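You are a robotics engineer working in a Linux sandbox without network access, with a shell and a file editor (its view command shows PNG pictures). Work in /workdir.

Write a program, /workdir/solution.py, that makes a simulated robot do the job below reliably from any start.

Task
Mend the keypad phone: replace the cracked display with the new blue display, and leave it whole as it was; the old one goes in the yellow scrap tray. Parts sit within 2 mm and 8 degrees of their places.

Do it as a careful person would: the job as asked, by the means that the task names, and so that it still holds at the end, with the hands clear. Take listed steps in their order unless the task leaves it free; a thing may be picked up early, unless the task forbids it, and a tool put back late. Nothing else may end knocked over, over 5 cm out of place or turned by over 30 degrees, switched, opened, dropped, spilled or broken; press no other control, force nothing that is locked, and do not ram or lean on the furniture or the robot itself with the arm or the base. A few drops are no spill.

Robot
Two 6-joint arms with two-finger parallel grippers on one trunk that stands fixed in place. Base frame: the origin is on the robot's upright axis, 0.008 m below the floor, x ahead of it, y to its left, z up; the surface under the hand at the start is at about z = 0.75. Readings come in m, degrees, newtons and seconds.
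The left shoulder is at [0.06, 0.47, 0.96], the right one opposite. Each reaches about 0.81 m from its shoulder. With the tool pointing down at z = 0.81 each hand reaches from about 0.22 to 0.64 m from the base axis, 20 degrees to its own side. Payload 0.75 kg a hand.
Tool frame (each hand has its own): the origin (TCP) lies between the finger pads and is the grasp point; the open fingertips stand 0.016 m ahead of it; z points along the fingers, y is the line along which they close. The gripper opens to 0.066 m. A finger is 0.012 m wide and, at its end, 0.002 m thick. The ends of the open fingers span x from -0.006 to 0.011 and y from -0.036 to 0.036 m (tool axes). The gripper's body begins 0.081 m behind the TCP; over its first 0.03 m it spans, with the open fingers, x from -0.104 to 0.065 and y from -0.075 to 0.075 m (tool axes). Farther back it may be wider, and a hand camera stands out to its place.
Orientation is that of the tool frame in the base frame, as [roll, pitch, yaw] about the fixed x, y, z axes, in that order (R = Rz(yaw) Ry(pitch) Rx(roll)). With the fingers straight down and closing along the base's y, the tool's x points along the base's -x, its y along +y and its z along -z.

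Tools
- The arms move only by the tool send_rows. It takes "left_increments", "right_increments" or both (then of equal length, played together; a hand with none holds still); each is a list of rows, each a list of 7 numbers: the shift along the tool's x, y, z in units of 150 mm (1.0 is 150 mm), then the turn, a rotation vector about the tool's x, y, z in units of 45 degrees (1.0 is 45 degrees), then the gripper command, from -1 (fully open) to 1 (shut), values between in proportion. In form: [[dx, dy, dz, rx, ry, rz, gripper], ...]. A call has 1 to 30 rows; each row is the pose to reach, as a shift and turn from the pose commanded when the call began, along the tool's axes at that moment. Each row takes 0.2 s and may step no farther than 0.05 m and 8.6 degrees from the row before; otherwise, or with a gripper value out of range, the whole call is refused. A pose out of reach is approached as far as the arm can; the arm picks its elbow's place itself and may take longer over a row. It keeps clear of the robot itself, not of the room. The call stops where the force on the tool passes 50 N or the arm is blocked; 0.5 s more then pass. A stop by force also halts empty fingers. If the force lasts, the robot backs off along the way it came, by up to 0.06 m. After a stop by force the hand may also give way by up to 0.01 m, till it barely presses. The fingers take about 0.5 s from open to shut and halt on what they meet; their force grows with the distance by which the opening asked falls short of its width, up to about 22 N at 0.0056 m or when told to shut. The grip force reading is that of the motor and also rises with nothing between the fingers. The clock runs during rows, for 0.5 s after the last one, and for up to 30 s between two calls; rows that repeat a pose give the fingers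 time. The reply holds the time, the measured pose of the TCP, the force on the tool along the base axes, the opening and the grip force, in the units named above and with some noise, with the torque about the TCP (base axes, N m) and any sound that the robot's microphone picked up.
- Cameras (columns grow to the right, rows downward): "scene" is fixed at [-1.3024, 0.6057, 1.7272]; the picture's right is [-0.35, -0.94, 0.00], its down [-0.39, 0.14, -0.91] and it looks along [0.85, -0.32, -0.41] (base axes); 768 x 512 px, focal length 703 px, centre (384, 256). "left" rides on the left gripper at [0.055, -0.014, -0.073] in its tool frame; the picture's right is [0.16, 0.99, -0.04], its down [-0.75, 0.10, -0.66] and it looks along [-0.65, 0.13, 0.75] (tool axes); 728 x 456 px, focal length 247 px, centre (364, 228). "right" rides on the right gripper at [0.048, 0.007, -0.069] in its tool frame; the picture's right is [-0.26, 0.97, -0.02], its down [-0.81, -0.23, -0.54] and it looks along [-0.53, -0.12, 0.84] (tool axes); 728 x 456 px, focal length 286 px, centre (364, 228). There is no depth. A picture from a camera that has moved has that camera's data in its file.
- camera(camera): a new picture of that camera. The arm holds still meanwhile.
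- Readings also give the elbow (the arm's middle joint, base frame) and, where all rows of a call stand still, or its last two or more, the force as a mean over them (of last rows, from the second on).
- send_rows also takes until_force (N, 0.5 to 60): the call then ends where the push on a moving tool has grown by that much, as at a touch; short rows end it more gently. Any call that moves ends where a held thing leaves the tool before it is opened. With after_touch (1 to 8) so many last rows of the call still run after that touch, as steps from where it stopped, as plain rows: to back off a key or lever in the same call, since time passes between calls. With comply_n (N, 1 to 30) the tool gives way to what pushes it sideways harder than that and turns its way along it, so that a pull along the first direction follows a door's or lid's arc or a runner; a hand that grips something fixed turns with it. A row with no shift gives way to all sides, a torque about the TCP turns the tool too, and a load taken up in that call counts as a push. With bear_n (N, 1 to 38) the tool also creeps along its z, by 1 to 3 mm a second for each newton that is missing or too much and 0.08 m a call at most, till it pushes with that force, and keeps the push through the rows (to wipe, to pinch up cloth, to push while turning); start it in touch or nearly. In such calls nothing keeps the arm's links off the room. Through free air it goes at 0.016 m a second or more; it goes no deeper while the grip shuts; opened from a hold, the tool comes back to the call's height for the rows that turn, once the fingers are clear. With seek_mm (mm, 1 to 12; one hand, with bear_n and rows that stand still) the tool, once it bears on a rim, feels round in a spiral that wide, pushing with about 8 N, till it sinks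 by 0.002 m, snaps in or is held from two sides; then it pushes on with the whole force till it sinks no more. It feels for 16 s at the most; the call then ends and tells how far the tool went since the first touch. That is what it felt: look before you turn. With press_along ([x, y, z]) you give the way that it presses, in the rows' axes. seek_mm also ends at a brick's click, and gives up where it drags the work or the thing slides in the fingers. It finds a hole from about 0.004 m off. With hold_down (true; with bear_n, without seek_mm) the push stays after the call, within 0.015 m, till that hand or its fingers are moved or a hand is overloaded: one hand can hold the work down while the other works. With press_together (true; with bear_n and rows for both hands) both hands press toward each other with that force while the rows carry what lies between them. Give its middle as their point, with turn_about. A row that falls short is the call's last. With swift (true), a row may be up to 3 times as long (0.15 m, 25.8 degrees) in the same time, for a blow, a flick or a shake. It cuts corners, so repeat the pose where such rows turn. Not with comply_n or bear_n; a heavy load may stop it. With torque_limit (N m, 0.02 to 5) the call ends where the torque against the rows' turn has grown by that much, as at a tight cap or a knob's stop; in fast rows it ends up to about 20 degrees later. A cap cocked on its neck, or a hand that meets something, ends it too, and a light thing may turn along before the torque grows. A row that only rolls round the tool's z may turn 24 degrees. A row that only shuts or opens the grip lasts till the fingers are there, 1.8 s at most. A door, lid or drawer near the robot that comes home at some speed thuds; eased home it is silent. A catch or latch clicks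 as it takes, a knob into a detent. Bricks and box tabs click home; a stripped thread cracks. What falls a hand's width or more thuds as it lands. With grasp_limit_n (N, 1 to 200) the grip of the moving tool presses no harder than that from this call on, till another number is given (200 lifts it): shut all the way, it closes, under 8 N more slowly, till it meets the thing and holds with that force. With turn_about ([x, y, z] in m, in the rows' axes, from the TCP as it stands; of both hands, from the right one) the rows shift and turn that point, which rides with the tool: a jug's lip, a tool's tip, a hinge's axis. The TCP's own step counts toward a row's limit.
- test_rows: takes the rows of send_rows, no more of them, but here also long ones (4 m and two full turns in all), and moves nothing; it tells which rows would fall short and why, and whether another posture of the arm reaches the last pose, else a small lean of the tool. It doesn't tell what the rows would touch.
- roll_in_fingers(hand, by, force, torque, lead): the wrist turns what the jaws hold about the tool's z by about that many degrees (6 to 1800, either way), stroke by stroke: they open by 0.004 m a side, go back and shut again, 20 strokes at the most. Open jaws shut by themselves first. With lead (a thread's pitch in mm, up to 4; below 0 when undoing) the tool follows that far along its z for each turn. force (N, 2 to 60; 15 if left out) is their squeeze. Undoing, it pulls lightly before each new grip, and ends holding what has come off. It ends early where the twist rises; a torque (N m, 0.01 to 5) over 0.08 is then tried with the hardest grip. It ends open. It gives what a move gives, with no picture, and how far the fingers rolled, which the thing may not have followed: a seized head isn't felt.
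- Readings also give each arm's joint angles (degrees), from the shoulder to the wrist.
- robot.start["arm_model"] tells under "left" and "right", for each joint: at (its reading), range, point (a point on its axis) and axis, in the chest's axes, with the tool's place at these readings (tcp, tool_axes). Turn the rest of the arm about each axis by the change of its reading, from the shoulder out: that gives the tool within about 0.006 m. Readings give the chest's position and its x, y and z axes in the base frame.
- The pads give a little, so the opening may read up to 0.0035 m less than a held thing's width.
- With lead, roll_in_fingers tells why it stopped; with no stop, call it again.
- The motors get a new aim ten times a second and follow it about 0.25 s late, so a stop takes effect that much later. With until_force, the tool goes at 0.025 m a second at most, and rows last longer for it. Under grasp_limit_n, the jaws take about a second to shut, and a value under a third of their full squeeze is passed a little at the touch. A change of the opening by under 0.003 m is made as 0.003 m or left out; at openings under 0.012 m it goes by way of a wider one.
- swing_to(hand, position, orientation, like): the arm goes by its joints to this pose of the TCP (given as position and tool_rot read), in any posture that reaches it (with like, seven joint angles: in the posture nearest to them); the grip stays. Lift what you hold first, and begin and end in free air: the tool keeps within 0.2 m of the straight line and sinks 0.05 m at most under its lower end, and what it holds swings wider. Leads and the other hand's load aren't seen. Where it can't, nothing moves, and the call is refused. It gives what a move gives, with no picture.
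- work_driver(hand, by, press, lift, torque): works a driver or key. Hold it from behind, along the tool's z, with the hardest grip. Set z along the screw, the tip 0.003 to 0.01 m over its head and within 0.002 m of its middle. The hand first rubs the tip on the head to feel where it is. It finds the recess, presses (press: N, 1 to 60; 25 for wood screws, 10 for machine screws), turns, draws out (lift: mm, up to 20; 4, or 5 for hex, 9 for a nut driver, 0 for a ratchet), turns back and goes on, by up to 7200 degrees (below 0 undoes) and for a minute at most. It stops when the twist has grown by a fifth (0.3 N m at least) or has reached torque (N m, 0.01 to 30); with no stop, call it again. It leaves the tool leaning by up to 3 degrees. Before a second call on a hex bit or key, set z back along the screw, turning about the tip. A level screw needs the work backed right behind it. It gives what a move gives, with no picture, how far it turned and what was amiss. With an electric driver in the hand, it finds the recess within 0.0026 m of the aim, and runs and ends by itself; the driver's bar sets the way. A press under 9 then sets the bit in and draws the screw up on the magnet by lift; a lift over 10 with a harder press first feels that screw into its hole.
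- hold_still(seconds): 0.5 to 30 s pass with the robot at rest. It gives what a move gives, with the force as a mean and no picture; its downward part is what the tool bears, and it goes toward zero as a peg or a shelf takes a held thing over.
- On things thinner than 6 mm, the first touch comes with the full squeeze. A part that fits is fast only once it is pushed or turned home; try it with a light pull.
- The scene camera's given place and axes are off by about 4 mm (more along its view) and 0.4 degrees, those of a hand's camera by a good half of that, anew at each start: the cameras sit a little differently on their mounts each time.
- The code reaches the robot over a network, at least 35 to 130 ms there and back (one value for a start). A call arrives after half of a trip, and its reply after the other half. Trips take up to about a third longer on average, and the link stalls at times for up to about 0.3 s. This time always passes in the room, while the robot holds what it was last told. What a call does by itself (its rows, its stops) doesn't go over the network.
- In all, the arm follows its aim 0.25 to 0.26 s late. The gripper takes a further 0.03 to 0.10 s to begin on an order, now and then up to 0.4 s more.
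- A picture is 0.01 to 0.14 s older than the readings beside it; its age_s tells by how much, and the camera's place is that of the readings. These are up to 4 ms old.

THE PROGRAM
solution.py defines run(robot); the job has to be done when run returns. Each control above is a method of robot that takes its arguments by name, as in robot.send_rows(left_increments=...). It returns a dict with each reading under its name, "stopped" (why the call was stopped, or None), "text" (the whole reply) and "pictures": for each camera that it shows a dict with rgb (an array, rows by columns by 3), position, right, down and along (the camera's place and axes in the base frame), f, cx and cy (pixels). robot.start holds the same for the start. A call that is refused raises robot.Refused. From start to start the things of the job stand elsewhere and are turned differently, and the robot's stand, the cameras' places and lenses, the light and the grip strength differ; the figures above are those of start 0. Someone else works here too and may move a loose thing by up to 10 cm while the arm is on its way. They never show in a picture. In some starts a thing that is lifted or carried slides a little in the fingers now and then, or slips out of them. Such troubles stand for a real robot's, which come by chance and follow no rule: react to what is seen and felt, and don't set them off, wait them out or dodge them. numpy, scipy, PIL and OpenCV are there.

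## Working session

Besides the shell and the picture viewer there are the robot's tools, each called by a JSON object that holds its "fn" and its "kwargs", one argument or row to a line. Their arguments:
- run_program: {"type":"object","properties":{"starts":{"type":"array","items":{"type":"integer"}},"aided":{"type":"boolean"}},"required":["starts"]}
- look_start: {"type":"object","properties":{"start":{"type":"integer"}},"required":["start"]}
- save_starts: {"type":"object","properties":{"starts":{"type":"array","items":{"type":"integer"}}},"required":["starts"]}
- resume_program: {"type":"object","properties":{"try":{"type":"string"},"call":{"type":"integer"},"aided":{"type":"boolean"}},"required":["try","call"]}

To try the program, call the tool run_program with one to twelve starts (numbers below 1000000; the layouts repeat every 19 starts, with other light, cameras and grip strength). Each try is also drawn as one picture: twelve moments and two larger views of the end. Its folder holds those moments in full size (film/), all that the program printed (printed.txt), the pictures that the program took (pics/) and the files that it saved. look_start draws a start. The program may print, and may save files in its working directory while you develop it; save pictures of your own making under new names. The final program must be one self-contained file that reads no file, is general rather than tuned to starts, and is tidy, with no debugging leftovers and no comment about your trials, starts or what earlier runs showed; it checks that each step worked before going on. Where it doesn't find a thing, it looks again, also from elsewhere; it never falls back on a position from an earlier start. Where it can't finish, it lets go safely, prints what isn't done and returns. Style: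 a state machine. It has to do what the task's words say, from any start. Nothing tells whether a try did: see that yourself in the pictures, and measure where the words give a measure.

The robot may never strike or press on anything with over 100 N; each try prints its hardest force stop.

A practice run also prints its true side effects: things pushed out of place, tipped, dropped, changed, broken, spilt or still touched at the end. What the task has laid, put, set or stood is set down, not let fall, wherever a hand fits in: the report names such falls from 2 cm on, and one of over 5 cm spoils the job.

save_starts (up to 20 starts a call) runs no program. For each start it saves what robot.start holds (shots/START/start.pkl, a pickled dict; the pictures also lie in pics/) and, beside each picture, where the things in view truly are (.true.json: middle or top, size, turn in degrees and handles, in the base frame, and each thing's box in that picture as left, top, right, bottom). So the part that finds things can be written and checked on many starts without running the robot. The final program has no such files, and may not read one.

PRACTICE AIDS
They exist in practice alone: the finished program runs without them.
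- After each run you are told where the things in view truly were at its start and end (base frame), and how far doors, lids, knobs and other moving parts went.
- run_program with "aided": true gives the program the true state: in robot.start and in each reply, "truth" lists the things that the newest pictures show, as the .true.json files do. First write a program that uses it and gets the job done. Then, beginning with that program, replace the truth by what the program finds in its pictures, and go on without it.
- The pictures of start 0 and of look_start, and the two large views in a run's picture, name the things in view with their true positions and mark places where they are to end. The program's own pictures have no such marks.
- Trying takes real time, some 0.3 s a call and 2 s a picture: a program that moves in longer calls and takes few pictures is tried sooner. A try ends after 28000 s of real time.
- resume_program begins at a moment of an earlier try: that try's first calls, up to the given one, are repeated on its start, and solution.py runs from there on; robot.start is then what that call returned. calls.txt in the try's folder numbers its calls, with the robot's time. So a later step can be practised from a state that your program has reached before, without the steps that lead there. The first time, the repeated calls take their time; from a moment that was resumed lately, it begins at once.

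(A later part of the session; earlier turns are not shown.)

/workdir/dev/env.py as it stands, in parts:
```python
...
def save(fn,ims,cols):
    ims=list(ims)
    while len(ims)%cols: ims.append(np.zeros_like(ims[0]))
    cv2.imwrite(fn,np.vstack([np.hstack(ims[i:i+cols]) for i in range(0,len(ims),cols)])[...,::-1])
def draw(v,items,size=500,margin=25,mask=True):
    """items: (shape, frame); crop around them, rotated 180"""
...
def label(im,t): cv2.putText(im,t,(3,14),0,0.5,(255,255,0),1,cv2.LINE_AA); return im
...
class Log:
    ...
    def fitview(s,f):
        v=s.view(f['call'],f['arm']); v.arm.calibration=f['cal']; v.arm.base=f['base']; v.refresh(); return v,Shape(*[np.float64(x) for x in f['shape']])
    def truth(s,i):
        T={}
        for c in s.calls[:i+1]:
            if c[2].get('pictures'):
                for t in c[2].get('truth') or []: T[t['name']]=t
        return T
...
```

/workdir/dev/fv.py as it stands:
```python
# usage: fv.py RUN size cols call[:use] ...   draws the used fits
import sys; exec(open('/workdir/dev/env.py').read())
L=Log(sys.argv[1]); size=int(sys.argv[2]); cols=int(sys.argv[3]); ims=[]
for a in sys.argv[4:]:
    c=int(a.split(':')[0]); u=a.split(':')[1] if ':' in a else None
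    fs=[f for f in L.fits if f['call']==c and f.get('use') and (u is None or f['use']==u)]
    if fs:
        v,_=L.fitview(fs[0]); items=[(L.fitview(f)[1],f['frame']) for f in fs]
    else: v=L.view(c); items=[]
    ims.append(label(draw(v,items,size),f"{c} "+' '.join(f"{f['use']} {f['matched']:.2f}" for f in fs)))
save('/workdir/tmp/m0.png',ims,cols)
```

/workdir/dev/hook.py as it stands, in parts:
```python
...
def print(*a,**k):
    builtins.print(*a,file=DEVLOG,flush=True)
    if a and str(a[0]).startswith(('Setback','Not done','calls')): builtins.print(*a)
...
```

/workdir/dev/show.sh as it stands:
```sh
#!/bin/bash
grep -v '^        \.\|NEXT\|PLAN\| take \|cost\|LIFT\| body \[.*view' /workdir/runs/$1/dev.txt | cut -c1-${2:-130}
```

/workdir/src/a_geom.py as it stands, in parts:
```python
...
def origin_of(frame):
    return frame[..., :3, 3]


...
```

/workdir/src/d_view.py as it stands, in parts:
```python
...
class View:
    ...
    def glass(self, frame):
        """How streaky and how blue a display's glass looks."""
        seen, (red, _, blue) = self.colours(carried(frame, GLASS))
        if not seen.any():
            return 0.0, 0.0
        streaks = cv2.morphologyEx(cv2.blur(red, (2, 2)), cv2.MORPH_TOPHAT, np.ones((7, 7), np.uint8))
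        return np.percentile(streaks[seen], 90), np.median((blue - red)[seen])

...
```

{"fn": "run_program", "kwargs": {
  "starts": [101,106,111,112,113,114,115,116,117,118],
  "aided": true
}}

```text
start 101: the program ran to its end; ended at 1082 s after 1567 calls; force stops 0; side effects: none; picture: runs/037_start101/film.png
truly, at the start (base frame, m): new blue display middle [0.333, -0.042, 0.676], turned -117.0 degrees; white keypad middle [0.335, 0.093, 0.682], turned -88.0 degrees; keypad phone body middle [0.362, 0.094, 0.674], turned -88.0 degrees; steel display clamp middle [0.385, 0.095, 0.681], turned -88.0 degrees; red front cover middle [0.362, 0.094, 0.683], turned -88.0 degrees; cracked display middle [0.383, 0.095, 0.68], turned -88.0 degrees; scrap top [0.366, 0.276, 0.665], turned -85.0 degrees; spare part board middle [0.339, -0.043, 0.667], turned -102.0 degrees; leaflet middle [0.544, -0.026, 0.786], turned -88.0 degrees; blue processor board middle [0.385, 0.481, 0.675], turned -88.0 degrees; yellow scrap tray middle [0.366, 0.276, 0.672], turned -85.0 degrees; yellow screen adapter middle [0.314, 0.479, 0.676], turned -88.0 degrees; green radio board middle [0.383, 0.552, 0.675], turned -88.0 degrees; fixture parts board middle [0.312, 0.515, 0.667], turned -88.0 degrees; red power adapter middle [0.311, 0.55, 0.676], turned -88.0 degrees
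truly, at the end (base frame, m): new blue display middle [0.383, 0.095, 0.68], turned -88.0 degrees; white keypad middle [0.335, 0.094, 0.682], turned -88.0 degrees; keypad phone body middle [0.362, 0.094, 0.674], turned -88.0 degrees; steel display clamp middle [0.385, 0.095, 0.681], turned -88.0 degrees; red front cover middle [0.362, 0.094, 0.683], turned -89.0 degrees; cracked display middle [0.366, 0.274, 0.667], turned -80.0 degrees; scrap top [0.366, 0.276, 0.665], turned -85.0 degrees; yellow scrap tray middle [0.366, 0.276, 0.672], turned -85.0 degrees; yellow screen adapter middle [0.314, 0.479, 0.676], turned -88.0 degrees; blue processor board middle [0.385, 0.481, 0.675], turned -88.0 degrees; fixture parts board middle [0.312, 0.515, 0.667], turned -88.0 degrees; red power adapter middle [0.311, 0.55, 0.676], turned -88.0 degrees; green radio board middle [0.383, 0.552, 0.675], turned -88.0 degrees; spare part board middle [0.339, -0.043, 0.667], turned -102.0 degrees; board test fixture middle [0.334, 0.686, 0.685], turned -68.0 degrees; leaflet middle [0.544, -0.026, 0.786], turned -88.0 degrees
Setback: the front cover sits askew
Setback: the front cover sits askew
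calls 1568 pictures 73 real s 826

start 106: the program ran to its end; ended at 1271 s after 1536 calls; force stops 0; side effects: none; picture: runs/037_start106/film.png
truly, at the start (base frame, m): new blue display middle [0.435, -0.274, 0.695], turned -69.0 degrees; white keypad middle [0.477, -0.105, 0.701], turned -89.0 degrees; keypad phone body middle [0.506, -0.104, 0.694], turned -89.0 degrees; steel display clamp middle [0.53, -0.104, 0.7], turned -89.0 degrees; red front cover middle [0.506, -0.104, 0.702], turned -89.0 degrees; cracked display middle [0.528, -0.104, 0.699], turned -89.0 degrees; scrap top [0.523, 0.074, 0.684], turned -92.0 degrees; yellow scrap tray middle [0.523, 0.074, 0.691], turned -92.0 degrees; yellow screen adapter middle [0.446, 0.26, 0.697], turned -104.0 degrees; brass thumb nut middle [0.378, 0.277, 0.695], turned -104.0 degrees; blue processor board middle [0.518, 0.242, 0.696], turned -104.0 degrees; fixture parts board middle [0.455, 0.296, 0.687], turned -104.0 degrees; red power adapter middle [0.464, 0.33, 0.697], turned -104.0 degrees; spare part board middle [0.44, -0.274, 0.687], turned -58.0 degrees; brass thumb nut middle [0.396, 0.347, 0.695], turned -104.0 degrees; green radio board middle [0.536, 0.312, 0.696], turned -104.0 degrees
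truly, at the end (base frame, m): new blue display middle [0.528, -0.104, 0.699], turned -89.0 degrees; white keypad middle [0.477, -0.105, 0.701], turned -89.0 degrees; keypad phone body middle [0.506, -0.105, 0.694], turned -89.0 degrees; red front cover middle [0.506, -0.105, 0.701], turned -89.0 degrees; cracked display middle [0.524, 0.072, 0.687], turned -110.0 degrees; scrap top [0.523, 0.074, 0.684], turned -92.0 degrees; brass thumb nut middle [0.396, 0.347, 0.695], turned -104.0 degrees; brass thumb nut middle [0.378, 0.277, 0.695], turned -104.0 degrees; spare part board middle [0.44, -0.274, 0.687], turned -58.0 degrees; red power adapter middle [0.464, 0.33, 0.697], turned -104.0 degrees; yellow screen adapter middle [0.446, 0.26, 0.697], turned -104.0 degrees; fixture parts board middle [0.455, 0.296, 0.687], turned -104.0 degrees; green radio board middle [0.536, 0.312, 0.696], turned -104.0 degrees; board test fixture middle [0.526, 0.489, 0.706], turned -89.0 degrees; black nest plate middle [0.385, 0.634, 0.695], turned -77.0 degrees; amber pin plate middle [0.464, 0.653, 0.696], turned -77.0 degrees
Setback: the keypad sits askew
Setback: the keypad sits askew
calls 1537 pictures 77 real s 920

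start 111: the program ran to its end; ended at 919 s after 1190 calls; force stops 0; side effects: none; picture: runs/037_start111/film.png
truly, at the start (base frame, m): new blue display middle [0.477, -0.081, 0.674], turned 42.0 degrees; white keypad middle [0.406, 0.079, 0.679], turned -90.0 degrees; keypad phone body middle [0.435, 0.079, 0.673], turned -90.0 degrees; steel display clamp middle [0.46, 0.079, 0.679], turned -90.0 degrees; red front cover middle [0.435, 0.079, 0.68], turned -90.0 degrees; cracked display middle [0.457, 0.079, 0.678], turned -90.0 degrees; scrap top [0.458, 0.22, 0.664], turned -97.0 degrees; spare part board middle [0.482, -0.08, 0.666], turned -122.0 degrees; brass thumb nut middle [0.394, 0.399, 0.675], turned -80.0 degrees; yellow scrap tray middle [0.458, 0.22, 0.67], turned -97.0 degrees; yellow screen adapter middle [0.471, 0.413, 0.677], turned -80.0 degrees; brass thumb nut middle [0.381, 0.471, 0.675], turned -80.0 degrees; fixture parts board middle [0.464, 0.45, 0.666], turned -80.0 degrees; red power adapter middle [0.457, 0.485, 0.677], turned -80.0 degrees; blue processor board middle [0.551, 0.428, 0.675], turned -80.0 degrees; green radio board middle [0.538, 0.5, 0.675], turned -80.0 degrees
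truly, at the end (base frame, m): new blue display middle [0.457, 0.079, 0.678], turned -90.0 degrees; white keypad middle [0.406, 0.079, 0.679], turned -89.0 degrees; keypad phone body middle [0.435, 0.079, 0.673], turned -90.0 degrees; steel display clamp middle [0.46, 0.079, 0.679], turned -90.0 degrees; red front cover middle [0.435, 0.079, 0.68], turned -89.0 degrees; cracked display middle [0.458, 0.219, 0.666], turned -100.0 degrees; scrap top [0.458, 0.22, 0.664], turned -97.0 degrees; brass thumb nut middle [0.394, 0.399, 0.675], turned -80.0 degrees; yellow screen adapter middle [0.471, 0.413, 0.677], turned -80.0 degrees; fixture parts board middle [0.464, 0.45, 0.666], turned -80.0 degrees; yellow scrap tray middle [0.458, 0.22, 0.67], turned -97.0 degrees; blue processor board middle [0.551, 0.428, 0.675], turned -80.0 degrees; board test fixture middle [0.458, 0.636, 0.686], turned -90.0 degrees; spare part board middle [0.482, -0.08, 0.666], turned -122.0 degrees
calls 1191 pictures 58 real s 676

start 112: the program ran to its end; ended at 835 s after 1177 calls; force stops 0; side effects: none; picture: runs/037_start112/film.png
truly, at the start (base frame, m): new blue display middle [0.358, -0.055, 0.771], turned 97.0 degrees; white keypad middle [0.377, 0.081, 0.779], turned -87.0 degrees; keypad phone body middle [0.409, 0.082, 0.771], turned -87.0 degrees; steel display clamp middle [0.436, 0.083, 0.778], turned -87.0 degrees; red front cover middle [0.409, 0.082, 0.78], turned -87.0 degrees; cracked display middle [0.433, 0.083, 0.777], turned -87.0 degrees; scrap top [0.447, 0.261, 0.759], turned -94.0 degrees; spare part board middle [0.356, -0.05, 0.762], turned -77.0 degrees; yellow scrap tray middle [0.447, 0.261, 0.766], turned -94.0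 degrees; brass thumb nut middle [0.351, 0.456, 0.771], turned -52.0 degrees; leaflet middle [0.678, 0.069, 0.904], turned -83.0 degrees; brass thumb nut middle [0.3, 0.521, 0.771], turned -52.0 degrees; yellow screen adapter middle [0.417, 0.509, 0.774], turned -52.0 degrees; fixture parts board middle [0.391, 0.542, 0.762], turned -52.0 degrees; red power adapter middle [0.367, 0.573, 0.774], turned -52.0 degrees
truly, at the end (base frame, m): new blue display middle [0.434, 0.083, 0.777], turned -87.0 degrees; white keypad middle [0.377, 0.08, 0.779], turned -87.0 degrees; keypad phone body middle [0.409, 0.082, 0.771], turned -87.0 degrees; steel display clamp middle [0.436, 0.083, 0.778], turned -87.0 degrees; red front cover middle [0.409, 0.082, 0.78], turned -87.0 degrees; cracked display middle [0.45, 0.261, 0.762], turned -92.0 degrees; scrap top [0.447, 0.261, 0.759], turned -94.0 degrees; brass thumb nut middle [0.351, 0.456, 0.771], turned -52.0 degrees; brass thumb nut middle [0.3, 0.521, 0.771], turned -52.0 degrees; yellow scrap tray middle [0.447, 0.261, 0.766], turned -94.0 degrees; yellow screen adapter middle [0.417, 0.509, 0.774], turned -52.0 degrees; red power adapter middle [0.367, 0.573, 0.774], turned -52.0 degrees; fixture parts board middle [0.391, 0.542, 0.762], turned -52.0 degrees; blue processor board middle [0.487, 0.564, 0.772], turned -52.0 degrees; green radio board middle [0.437, 0.629, 0.772], turned -52.0 degrees; spare part board middle [0.356, -0.05, 0.762], turned -77.0 degrees
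Setback: the left arm was stopped: stopped in row 13 (left hand): the held thing left the tool; the commanded pose is now the measured one
calls 1178 pictures 63 real s 653

start 113: the program ran to its end; ended at 579 s after 795 calls; force stops 0; side effects: none; picture: runs/037_start113/film.png
truly, at the start (base frame, m): new blue display middle [0.379, -0.256, 0.756], turned 103.0 degrees; white keypad middle [0.36, -0.094, 0.764], turned -96.0 degrees; keypad phone body middle [0.391, -0.098, 0.756], turned -96.0 degrees; steel display clamp middle [0.416, -0.1, 0.763], turned -96.0 degrees; red front cover middle [0.391, -0.098, 0.765], turned -96.0 degrees; cracked display middle [0.414, -0.1, 0.762], turned -96.0 degrees; scrap top [0.436, 0.096, 0.745], turned -100.0 degrees; yellow scrap tray middle [0.436, 0.096, 0.752], turned -100.0 degrees; spare part board middle [0.376, -0.256, 0.746], turned -103.0 degrees; brass thumb nut middle [0.344, 0.331, 0.755], turned -89.0 degrees; leaflet middle [0.668, -0.09, 0.882], turned -88.0 degrees; yellow screen adapter middle [0.428, 0.333, 0.757], turned -89.0 degrees; blue processor board middle [0.517, 0.335, 0.757], turned -89.0 degrees; fixture parts board middle [0.428, 0.369, 0.747], turned -89.0 degrees; brass thumb nut middle [0.343, 0.402, 0.755], turned -89.0 degrees; red power adapter middle [0.427, 0.404, 0.757], turned -89.0 degrees
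truly, at the end (base frame, m): new blue display middle [0.379, -0.256, 0.756], turned 103.0 degrees; white keypad middle [0.261, -0.102, 0.745], turned -90.0 degrees; keypad phone body middle [0.391, -0.098, 0.756], turned -96.0 degrees; steel display clamp middle [0.477, -0.207, 0.743], turned -90.0 degrees; red front cover middle [0.262, -0.187, 0.745], turned -104.0 degrees; cracked display middle [0.437, 0.094, 0.747], turned -99.0 degrees; scrap top [0.436, 0.096, 0.745], turned -100.0 degrees; brass thumb nut middle [0.344, 0.331, 0.755], turned -89.0 degrees; brass thumb nut middle [0.343, 0.402, 0.755], turned -89.0 degrees; yellow screen adapter middle [0.428, 0.333, 0.757], turned -89.0 degrees; red power adapter middle [0.427, 0.404, 0.757], turned -89.0 degrees; spare part board middle [0.376, -0.256, 0.746], turned -103.0 degrees; fixture parts board middle [0.428, 0.369, 0.747], turned -89.0 degrees; blue processor board middle [0.517, 0.335, 0.757], turned -89.0 degrees; green radio board middle [0.515, 0.406, 0.757], turned -89.0 degrees; board test fixture middle [0.451, 0.561, 0.766], turned -99.0 degrees
Setback: the right arm can't reach there
Setback: the right arm can't reach there
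Setback: the right arm can't reach there
Setback: the right arm can't reach there
Setback: the right arm can't reach there
Setback: the right arm can't reach there
Setback: the right arm can't reach there
Setback: the right arm can't reach there
Setback: the right arm can't reach there
Not done: new display in the phone; display clamp in the phone; keypad in the phone; front cover in the phone
calls 796 pictures 65 real s 499

start 114: the program ran to its end; ended at 912 s after 1239 calls; force stops 0; side effects: none; picture: runs/037_start114/film.png
truly, at the start (base frame, m): new blue display middle [0.4, -0.235, 0.766], turned 83.0 degrees; white keypad middle [0.35, -0.061, 0.775], turned -88.0 degrees; keypad phone body middle [0.381, -0.06, 0.766], turned -88.0 degrees; steel display clamp middle [0.406, -0.059, 0.774], turned -88.0 degrees; red front cover middle [0.381, -0.06, 0.776], turned -88.0 degrees; cracked display middle [0.404, -0.059, 0.772], turned -88.0 degrees; scrap top [0.406, 0.135, 0.754], turned -101.0 degrees; yellow scrap tray middle [0.406, 0.135, 0.762], turned -101.0 degrees; spare part board middle [0.401, -0.233, 0.756], turned -100.0 degrees; leaflet middle [0.615, -0.121, 0.9], turned -98.0 degrees; brass thumb nut middle [0.29, 0.352, 0.765], turned -84.0 degrees; yellow screen adapter middle [0.372, 0.361, 0.768], turned -84.0 degrees; blue processor board middle [0.459, 0.371, 0.766], turned -84.0 degrees; fixture parts board middle [0.368, 0.404, 0.756], turned -84.0 degrees; brass thumb nut middle [0.281, 0.436, 0.765], turned -84.0 degrees; red power adapter middle [0.363, 0.445, 0.768], turned -84.0 degrees
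truly, at the end (base frame, m): new blue display middle [0.404, -0.06, 0.772], turned -88.0 degrees; white keypad middle [0.35, -0.061, 0.775], turned -87.0 degrees; keypad phone body middle [0.381, -0.06, 0.766], turned -88.0 degrees; steel display clamp middle [0.406, -0.059, 0.774], turned -88.0 degrees; red front cover middle [0.381, -0.06, 0.776], turned -87.0 degrees; cracked display middle [0.407, 0.133, 0.757], turned -100.0 degrees; scrap top [0.406, 0.135, 0.754], turned -101.0 degrees; brass thumb nut middle [0.29, 0.352, 0.765], turned -84.0 degrees; red power adapter middle [0.363, 0.445, 0.768], turned -84.0 degrees; fixture parts board middle [0.368, 0.404, 0.756], turned -84.0 degrees; spare part board middle [0.401, -0.233, 0.756], turned -100.0 degrees; green radio board middle [0.449, 0.454, 0.766], turned -84.0 degrees; board test fixture middle [0.356, 0.596, 0.779], turned -76.0 degrees; yellow scrap tray middle [0.406, 0.135, 0.762], turned -101.0 degrees; leaflet middle [0.615, -0.121, 0.9], turned -98.0 degrees
calls 1240 pictures 59 real s 688

start 115: the program ran to its end; ended at 760 s after 1134 calls; force stops 0; side effects: none; picture: runs/037_start115/film.png
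truly, at the start (base frame, m): new blue display middle [0.503, -0.13, 0.761], turned -80.0 degrees; white keypad middle [0.444, 0.073, 0.766], turned -89.0 degrees; keypad phone body middle [0.475, 0.074, 0.758], turned -89.0 degrees; red front cover middle [0.475, 0.074, 0.767], turned -89.0 degrees; cracked display middle [0.498, 0.074, 0.764], turned -89.0 degrees; scrap top [0.494, 0.24, 0.748], turned -91.0 degrees; yellow scrap tray middle [0.494, 0.24, 0.756], turned -91.0 degrees; spare part board middle [0.504, -0.132, 0.751], turned -88.0 degrees; blue processor board middle [0.486, 0.414, 0.76], turned -148.0 degrees; yellow screen adapter middle [0.442, 0.483, 0.762], turned -148.0 degrees; green radio board middle [0.55, 0.454, 0.76], turned -148.0 degrees; fixture parts board middle [0.475, 0.504, 0.751], turned -148.0 degrees
truly, at the end (base frame, m): new blue display middle [0.498, 0.074, 0.764], turned -90.0 degrees; white keypad middle [0.444, 0.073, 0.766], turned -89.0 degrees; keypad phone body middle [0.475, 0.074, 0.758], turned -89.0 degrees; steel display clamp middle [0.5, 0.074, 0.766], turned -89.0 degrees; red front cover middle [0.475, 0.074, 0.767], turned -89.0 degrees; cracked display middle [0.496, 0.24, 0.751], turned -92.0 degrees; scrap top [0.494, 0.24, 0.748], turned -91.0 degrees; yellow screen adapter middle [0.442, 0.483, 0.762], turned -148.0 degrees; blue processor board middle [0.486, 0.414, 0.76], turned -148.0 degrees; brass thumb nut middle [0.4, 0.55, 0.759], turned -148.0 degrees; yellow scrap tray middle [0.494, 0.24, 0.756], turned -91.0 degrees; fixture parts board middle [0.475, 0.504, 0.751], turned -148.0 degrees; red power adapter middle [0.506, 0.524, 0.762], turned -148.0 degrees; green radio board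 middle [0.55, 0.454, 0.76], turned -148.0 degrees; brass thumb nut middle [0.465, 0.591, 0.759], turned -148.0 degrees; spare part board middle [0.504, -0.132, 0.751], turned -88.0 degrees
calls 1135 pictures 58 real s 581

start 116: the program ran to its end; ended at 631 s after 820 calls; force stops 0; side effects: none; picture: runs/037_start116/film.png
truly, at the start (base frame, m): new blue display middle [0.382, -0.184, 0.69], turned 92.0 degrees; white keypad middle [0.357, -0.025, 0.697], turned -97.0 degrees; keypad phone body middle [0.385, -0.028, 0.689], turned -97.0 degrees; steel display clamp middle [0.409, -0.031, 0.696], turned -97.0 degrees; red front cover middle [0.385, -0.028, 0.698], turned -97.0 degrees; cracked display middle [0.406, -0.031, 0.695], turned -97.0 degrees; scrap top [0.423, 0.126, 0.679], turned -87.0 degrees; spare part board middle [0.386, -0.181, 0.681], turned -92.0 degrees; yellow scrap tray middle [0.423, 0.126, 0.686], turned -87.0 degrees; yellow screen adapter middle [0.413, 0.35, 0.691], turned -108.0 degrees; blue processor board middle [0.492, 0.325, 0.689], turned -108.0 degrees; leaflet middle [0.632, -0.02, 0.795], turned -102.0 degrees; brass thumb nut middle [0.338, 0.374, 0.689], turned -108.0 degrees; fixture parts board middle [0.423, 0.382, 0.681], turned -108.0 degrees; red power adapter middle [0.433, 0.412, 0.691], turned -108.0 degrees; green radio board middle [0.511, 0.387, 0.689], turned -108.0 degrees
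truly, at the end (base frame, m): new blue display middle [0.382, -0.184, 0.69], turned 92.0 degrees; gold mesh receiver middle [0.322, -0.194, 0.678], turned -91.0 degrees; white keypad middle [0.268, -0.026, 0.68], turned -91.0 degrees; keypad phone body middle [0.385, -0.028, 0.689], turned -97.0 degrees; steel display clamp middle [0.297, -0.193, 0.677], turned -91.0 degrees; red front cover middle [0.281, -0.111, 0.679], turned -106.0 degrees; cracked display middle [0.422, 0.124, 0.681], turned -83.0 degrees; scrap top [0.423, 0.126, 0.679], turned -87.0 degrees; brass thumb nut middle [0.338, 0.374, 0.689], turned -108.0 degrees; yellow screen adapter middle [0.413, 0.35, 0.691], turned -108.0 degrees; brass thumb nut middle [0.358, 0.436, 0.689], turned -108.0 degrees; red power adapter middle [0.433, 0.412, 0.691], turned -108.0 degrees; fixture parts board middle [0.423, 0.382, 0.681], turned -108.0 degrees; blue processor board middle [0.492, 0.325, 0.689], turned -108.0 degrees; green radio board middle [0.511, 0.387, 0.689], turned -108.0 degrees; spare part board middle [0.386, -0.181, 0.681], turned -92.0 degrees
Setback: the right arm can't reach there
Setback: the right arm can't reach there
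Setback: the right arm can't reach there
Setback: the right arm can't reach there
Setback: the right arm can't reach there
Setback: the right arm can't reach there
Setback: the right arm can't reach there
Setback: the right arm can't reach there
Setback: the right arm can't reach there
Not done: new display in the phone; display clamp in the phone; keypad in the phone; front cover in the phone
calls 821 pictures 65 real s 524

start 117: the program ran to its end; ended at 840 s after 1074 calls; force stops 0; side effects: none; picture: runs/037_start117/film.png
truly, at the start (base frame, m): new blue display middle [0.397, -0.268, 0.699], turned -62.0 degrees; white keypad middle [0.409, -0.084, 0.705], turned -96.0 degrees; keypad phone body middle [0.437, -0.087, 0.698], turned -96.0 degrees; steel display clamp middle [0.46, -0.09, 0.704], turned -96.0 degrees; red front cover middle [0.437, -0.087, 0.705], turned -96.0 degrees; cracked display middle [0.457, -0.09, 0.703], turned -96.0 degrees; scrap top [0.494, 0.075, 0.689], turned -98.0 degrees; spare part board middle [0.397, -0.265, 0.691], turned -85.0 degrees; yellow scrap tray middle [0.494, 0.075, 0.695], turned -98.0 degrees; brass thumb nut middle [0.379, 0.289, 0.698], turned -103.0 degrees; yellow screen adapter middle [0.446, 0.274, 0.7], turned -103.0 degrees; blue processor board middle [0.518, 0.258, 0.698], turned -103.0 degrees; fixture parts board middle [0.454, 0.308, 0.691], turned -103.0 degrees; leaflet middle [0.687, -0.082, 0.802], turned -99.0 degrees; brass thumb nut middle [0.393, 0.355, 0.698], turned -103.0 degrees; red power adapter middle [0.461, 0.34, 0.7], turned -103.0 degrees
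truly, at the end (base frame, m): new blue display middle [0.458, -0.089, 0.703], turned -96.0 degrees; white keypad middle [0.409, -0.084, 0.705], turned -96.0 degrees; keypad phone body middle [0.437, -0.087, 0.698], turned -96.0 degrees; steel display clamp middle [0.46, -0.09, 0.704], turned -96.0 degrees; red front cover middle [0.437, -0.087, 0.705], turned -96.0 degrees; cracked display middle [0.496, 0.075, 0.691], turned -113.0 degrees; scrap top [0.494, 0.075, 0.689], turned -98.0 degrees; brass thumb nut middle [0.393, 0.355, 0.698], turned -103.0 degrees; spare part board middle [0.397, -0.265, 0.691], turned -85.0 degrees; fixture parts board middle [0.454, 0.308, 0.691], turned -103.0 degrees; board test fixture middle [0.522, 0.456, 0.708], turned -96.0 degrees; black nest plate middle [0.43, 0.636, 0.699], turned -76.0 degrees
calls 1075 pictures 58 real s 631

start 118: the program ran to its end; ended at 934 s after 1135 calls; force stops 0; side effects: none; picture: runs/037_start118/film.png
truly, at the start (base frame, m): new blue display middle [0.508, 0.267, 0.766], turned -78.0 degrees; white keypad middle [0.441, 0.093, 0.773], turned -87.0 degrees; keypad phone body middle [0.471, 0.094, 0.765], turned -87.0 degrees; steel display clamp middle [0.495, 0.095, 0.773], turned -87.0 degrees; red front cover middle [0.471, 0.094, 0.774], turned -87.0 degrees; cracked display middle [0.493, 0.095, 0.771], turned -87.0 degrees; scrap top [0.439, -0.102, 0.755], turned -63.0 degrees; yellow scrap tray middle [0.439, -0.102, 0.762], turned -63.0 degrees; spare part board middle [0.51, 0.268, 0.757], turned -60.0 degrees; brass thumb nut middle [0.374, 0.477, 0.766], turned -88.0 degrees
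truly, at the end (base frame, m): new blue display middle [0.505, 0.187, 0.753], turned -84.0 degrees; gold mesh receiver middle [0.433, 0.265, 0.754], turned -91.0 degrees; white keypad middle [0.348, 0.119, 0.755], turned -91.0 degrees; keypad phone body middle [0.471, 0.094, 0.765], turned -87.0 degrees; steel display clamp middle [0.407, 0.266, 0.753], turned -91.0 degrees; red front cover middle [0.392, 0.194, 0.755], turned -91.0 degrees; cracked display middle [0.44, -0.102, 0.757], turned -62.0 degrees; scrap top [0.439, -0.102, 0.755], turned -63.0 degrees; yellow screen adapter middle [0.454, 0.479, 0.768], turned -88.0 degrees; spare part board middle [0.51, 0.267, 0.757], turned -60.0 degrees; fixture parts board middle [0.453, 0.516, 0.757], turned -88.0 degrees; blue processor board middle [0.538, 0.482, 0.766], turned -88.0 degrees; yellow scrap tray middle [0.439, -0.102, 0.762], turned -63.0 degrees
Setback: the left arm was stopped: stopped in row 6 (left hand): the held thing left the tool; the commanded pose is now the measured one
Setback: the fingers don't get down beside the new display
Setback: the fingers don't get down beside the new display
Setback: the fingers don't get down beside the new display
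Setback: the fingers don't get down beside the new display
Setback: the fingers don't get down beside the new display
Setback: the fingers don't get down beside the new display
Setback: the fingers don't get down beside the new display
Setback: the fingers don't get down beside the new display
Not done: new display in the phone; display clamp in the phone; keypad in the phone; front cover in the phone
calls 1136 pictures 91 real s 704
```

```bash
cd /workdir; for s in 113 116; do awk '/PLAN new/,0' runs/037_start$s/dev.txt | head -8 | cut -c1-250; done;  awk '/PLAN new/,0' runs/037_start118/dev.txt | grep -v '^        \.' | head -40 | cut -c1-130
```

```text
#657 PLAN new display
    right cost 2.2 yaw 0 lean 0 State.INSERT
#661 REACH new display
      test right hand would fall short: row 12, 13, 14 (row 12: joint 6 at its end (1 is at the shoulder); short by 0.001 m and 30.0 degrees; another posture of the arm reaches the last pose)
Setback: the right arm can't reach there
#663 RECOVER new display
#665 PLAN new display
    right cost 2.2 yaw 0 lean 0 State.INSERT
#674 PLAN new display
    right cost 3.1 yaw 0 lean 4 State.INSERT
#678 REACH new display
      test right hand would fall short: row 13, 14 (row 13: joint 6 at its end (1 is at the shoulder); short by 0.002 m and 42.0 degrees; another posture of the arm reaches the last pose)
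Setback: the right arm can't reach there
#680 RECOVER new display
#682 PLAN new display
    right cost 3.1 yaw 0 lean 4 State.INSERT
#704 PLAN new display
    left cost 1.1 yaw 0 lean 4 State.INSERT
#708 REACH new display
    #713 take [4.1 -3.8 -4.4 | -0.8 -0.2 -0.8] view 1.00 match 0.82
    #720 take [-0.0 -0.1 -0.8 | 0.2 0.3 0.3] view 1.00 match 0.72
#736 GRIP new display
    width 35.4 for 36.2 [0.7 -0.4 -0.0 | -0.2 -0.1 -0.1]
#738 LIFT new display
#750 INSERT new display
      #754 heard None stopped stopped in row 6 (left hand): the held thing left the tool; the commanded pose is now the measured o
Setback: the left arm was stopped: stopped in row 6 (left hand): the held thing left the tool; the commanded pose is now the measu
#754 RECOVER new display
#756 SEARCH new display
    tray [445.22 -95.77 756.77] -63
      glass 0.02 0.27 match 0.94 new display
      glass 0.02 -0.21 match 0.75 new display
      glass 0.02 -0.20 match 0.70 new display
      glass 0.02 -0.21 match 0.91 new display
      glass 0.16 0.01 match 0.77 new display
      glass 0.02 -0.19 match 0.60 new display
      glass 0.02 -0.79 match 0.63 new display
      glass 0.02 -0.72 match 0.73 new display
      glass 0.02 -0.84 match 0.56 new display
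#782 PLAN new display
    left cost 1.2 yaw 0 lean 4 State.INSERT
#786 REACH new display
    #791 take [5.8 2.0 -6.1 | -1.0 -1.3 -1.4] view 1.00 match 0.80
    #798 take [0.3 -0.2 -0.7 | -0.1 -0.6 0.1] view 1.00 match 0.73
Setback: the fingers don't get down beside the new display
#826 RECOVER new display
#828 SEARCH new display
    tray [445.   -96.2  756.77] -61
      glass 0.03 -0.21 match 0.90 new display
      glass 0.02 0.26 match 0.85 new display
      glass 0.02 -0.22 match 0.65 new display
      glass 0.03 -0.21 match 0.63 new display
      glass 0.19 0.01 match 0.77 new display
      glass 0.02 -0.19 match 0.60 new display
      glass 0.02 -0.80 match 0.59 new display
      glass 0.22 0.11 match 0.63 new display
```

```bash
cd /workdir && awk '/#786 REACH/,/#826/' runs/037_start118/dev.txt | cut -c1-130; python dev/fv.py 037_start118 450 3 720 791 798; cd dev; python - <<'E'
from env import *
L=Log('037_start118'); T=L.truth(800)
for n in ('new blue display','spare part board'): print(T[n])
print(T.keys())
E
```

```text
#786 REACH new display
    #791 take [5.8 2.0 -6.1 | -1.0 -1.3 -1.4] view 1.00 match 0.80
        . 795 settle 9.7 [1.0 1.0 11.4 | 0.6 -0.3 -0.1] [-0.1  0.6  0.8]
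        . 797 settle 9.7 [0.5 0.5 11.5 | 0.5 -0.2 -0.1] [-0.7  0.1  0.6]
    #798 take [0.3 -0.2 -0.7 | -0.1 -0.6 0.1] view 1.00 match 0.73
        . 800 creep 0.0 10.2 [0.0 0.9 10.8 | 0.5 -0.2 -0.3] [-0.7  0.7  1.3]
        . 802 creep 0.0 8.8 [1.5 0.0 10.0 | 0.2 -0.6 -0.0] [ 1.  -0.3  1.9]
        . 804 creep 0.0 8.0 [1.2 0.2 8.5 | 0.3 -0.4 -0.0] [-1.1  0.4  1.5]
        . 806 creep 0.0 6.5 [1.7 -0.1 8.0 | 0.2 -0.6 -0.0] [ 0.6 -1.   1.2]
        . 808 creep 0.0 6.0 [1.7 -0.1 8.0 | 0.2 -0.6 -0.0] [ 0.1 -1.7  1.4]
        . 810 creep 0.6 6.0 [1.7 -0.2 7.6 | 0.1 -0.6 -0.0] [1.4 0.5 1.1]
        . 812 creep 0.5 5.6 [1.7 -0.1 7.2 | 0.2 -0.6 -0.0] [ 0.9 -1.4  1.3]
        . 814 creep 0.4 5.2 [1.7 -0.2 6.8 | 0.1 -0.6 -0.1] [ 0.7 -0.7  1.6]
        . 816 creep 0.3 4.8 [1.7 -0.2 6.8 | 0.1 -0.6 -0.1] [ 2.1 -0.6  1.7]
        . 818 creep 1.1 4.8 [0.6 0.3 4.6 | 0.2 -0.5 0.0] [1.5 0.3 0.4]
        . 820 creep 0.8 2.6 [0.3 0.1 3.0 | 0.1 -0.5 -0.1] [ 0.2 -1.3  1.1]
        . 822 creep 0.7 1.5 [0.2 -0.0 2.5 | 0.1 -0.5 -0.1] [0.  0.6 3.7]
        . 824 creep 0.5 1.2 [0.2 -0.0 2.5 | 0.1 -0.5 -0.1] [-0.5  0.1  2.7]
        . 826 creep 1.4 1.2 [0.3 -0.1 2.4 | 0.1 -0.5 -0.1] [-0.9  1.2  5.8]
Setback: the fingers don't get down beside the new display
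#826 RECOVER new display
{'name': 'new blue display', 'centre': [0.505, 0.187, 0.753], 'size': [0.037, 0.044, 0.006], 'yaw': -84.0, 'tilt': 0, 'foot_top_z': [0.75, 0.756]}
{'name': 'spare part board', 'centre': [0.51, 0.268, 0.757], 'size': [0.088, 0.088, 0.013], 'yaw': -60.0, 'tilt': 0, 'foot_top_z': [0.75, 0.763]}
dict_keys(['new blue display', 'white keypad', 'keypad phone body', 'steel display clamp', 'red front cover', 'cracked display', 'scrap', 'yellow scrap tray', 'spare part board', 'brass thumb nut', 'leaflet', 'yellow screen adapter', 'fixture parts board', 'red power adapter', 'blue processor board', 'green radio board', 'gold mesh receiver'])
```

View /workdir/tmp/m0.png

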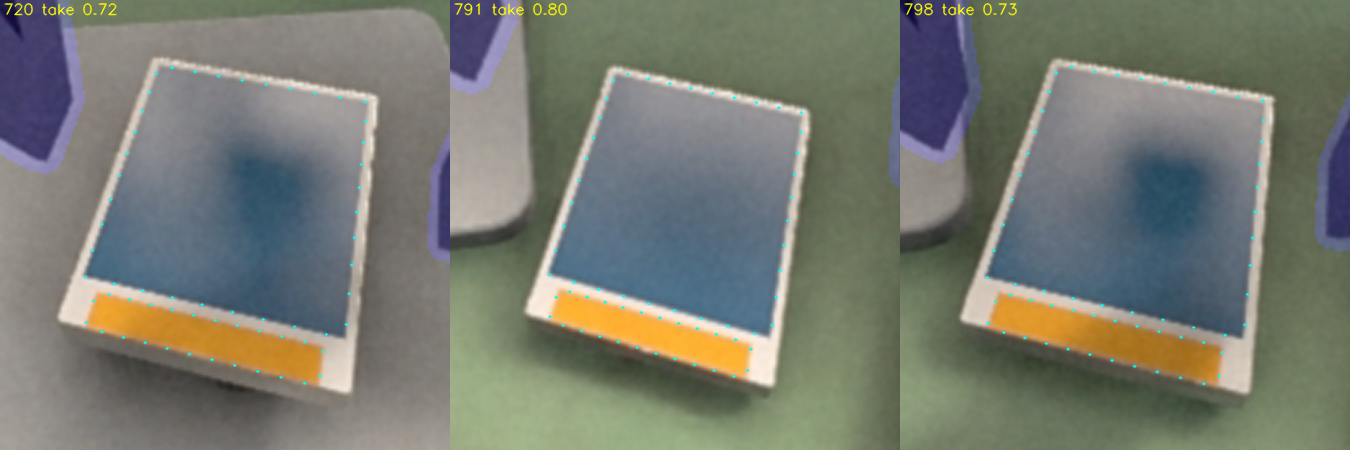

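```bash
cd /workdir/dev; python - <<'E'
from env import *
L=Log('037_start118'); ims=[]; seen=set()
for f in sorted(L.fits,key=lambda f:-f['matched']):
    if 756<f['call']<=782 and f['matched']>0.7 and f['in_view']>0.4:
        k=(f['call'],tuple(np.round(origin_of(f['frame'])[:2]/0.05)))
        if k in seen: continue
        seen.add(k); v,sh=L.fitview(f); ims.append(label(draw(v,[(sh,f['frame'])],260,20),'%d v%.2f m%.2f %.2f %.2f'%(f['call'],f['in_view'],f['matched'],*v.glass(f['frame']))))
save('/workdir/tmp/m0.png',ims[:5],5)
E
cd ..; for s in 101 106; do dev/show.sh 037_start$s | grep -B13 'sits askew' | grep -v truth | head -32; done
```

```text
    peck [0.1 0.8 2.0 | 0.0 0.1 0.2] [-0.5  0.4  6.4] []
    peck [0.6 -0.1 2.0 | 0.1 -0.1 -0.1] [-1.   1.1  9.6] []
    push [0.8 0.1 1.6 | -0.2 -0.3 0.0] [-2.1  2.1 23. ] []
    #939 held [-0.0 -0.0 0.1 | 0.4 0.7 -0.0] view 0.69 match 0.97
    peck [0.7 -0.1 1.8 | 0.3 -0.1 0.1] [-0.9  1.3  7.4] []
    peck [0.4 0.1 1.9 | -0.0 -0.0 -0.2] [0.1 0.  7. ] []
    peck [0.8 -0.2 1.5 | -0.3 -0.1 -0.1] [-3.2  4.9 15.9] []
    push [0.8 0.1 1.4 | -0.4 -0.2 -0.1] [-2.   3.3 22.3] []
#993 CHECK front cover
    #996 check [-0.3 0.0 1.7 | -0.2 0.2 -2.4] view 0.74 match 0.91
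    off 2.3917687667515986 1.9356575076549167
Setback: the front cover sits askew
--
    #1145 held [-0.2 -0.1 -0.0 | 0.2 -0.2 -0.2] view 0.68 match 0.95
    peck [0.5 -0.7 1.6 | -0.2 0.0 -0.2] [-0.4  0.4 10.4] []
    peck [0.2 -0.0 1.6 | -0.1 0.0 -0.1] [-1.9  1.5  6. ] []
    peck [0.4 -0.4 1.7 | -0.2 -0.1 0.1] [-1.9  1.   6.6] []
    push [0.8 -0.1 1.0 | -0.4 -0.3 0.1] [-2.2  2.5 24.6] []
    #1218 held [0.0 0.1 0.4 | 0.4 1.6 -0.5] view 0.67 match 0.93
    peck [0.7 -0.0 1.6 | -0.1 -0.0 0.2] [-1.1  2.4  6. ] []
    push [0.7 -0.3 1.2 | -0.3 -0.1 0.1] [-0.7  0.6 22.2] []
#1262 CHECK front cover
    #1265 check [-0.6 -0.6 1.6 | -0.4 0.3 -1.7] view 0.73 match 0.90
    off 2.322277916779292 2.0550546474542295
Setback: the front cover sits askew
    #966 held [0.1 0.0 0.1 | -0.3 0.3 -0.0] view 1.00 match 0.80
    peck [0.4 0.9 2.5 | 0.1 -0.2 0.1] [-0.2  1.1  8.2] []
    peck [0.7 0.5 2.6 | 0.0 -0.0 0.0] [0.5 1.1 9.7] []
    peck [0.7 0.7 2.7 | 0.1 -0.1 -0.1] [-1.1  0.1  7.6] []
    #1001 held [0.1 0.0 0.3 | -0.9 0.9 -0.2] view 1.00 match 0.78
    peck [0.2 0.4 2.8 | 0.0 -0.2 -0.1] [-1.3 -1.3  5.9] []
    peck [0.7 0.5 2.8 | -0.1 -0.1 -0.0] [-2.9 -0.4  8.1] []
    peck [0.5 0.2 3.1 | 0.0 -0.1 -0.2] [ 0.  -1.5  5.7] []
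#1029 CHECK keypad
    #1032 check [-0.3 0.7 1.4 | -0.9 1.1 -0.9] view 1.00 match 0.87
    off 1.1327072501323734 2.1799917053879
Setback: the keypad sits askew
--
    #1106 held [-0.1 0.0 0.3 | -0.8 -0.7 -0.4] view 1.00 match 0.83
    peck [-0.0 0.4 1.8 | -0.1 0.1 -0.1] [-0.1  0.5  8.9] []
    peck [0.4 0.5 2.9 | 0.1 -0.1 -0.1] [-0.8 -0.6  5. ] []
    peck [-0.0 0.7 2.1 | -0.1 0.1 -0.1] [0.  0.5 6.9] []
    #1145 held [0.1 -0.2 -0.4 | 0.6 -4.4 -0.3] view 1.00 match 0.87
    peck [1.2 0.4 2.6 | -0.1 -0.1 0.0] [1.1 0.8 8.5] []
    peck [0.8 1.7 2.6 | -0.0 -0.3 0.5] [-0.1  0.5  7.4] []
    peck [0.1 0.1 1.9 | 0.2 0.1 -0.1] [-0.3 -1.2  5.8] []
#1183 CHECK keypad
    #1186 check [-0.4 0.7 1.2 | -0.3 0.5 0.1] view 1.00 match 0.90
    off 0.7533905154455712 1.5377705076939414
Setback: the keypad sits askew
```

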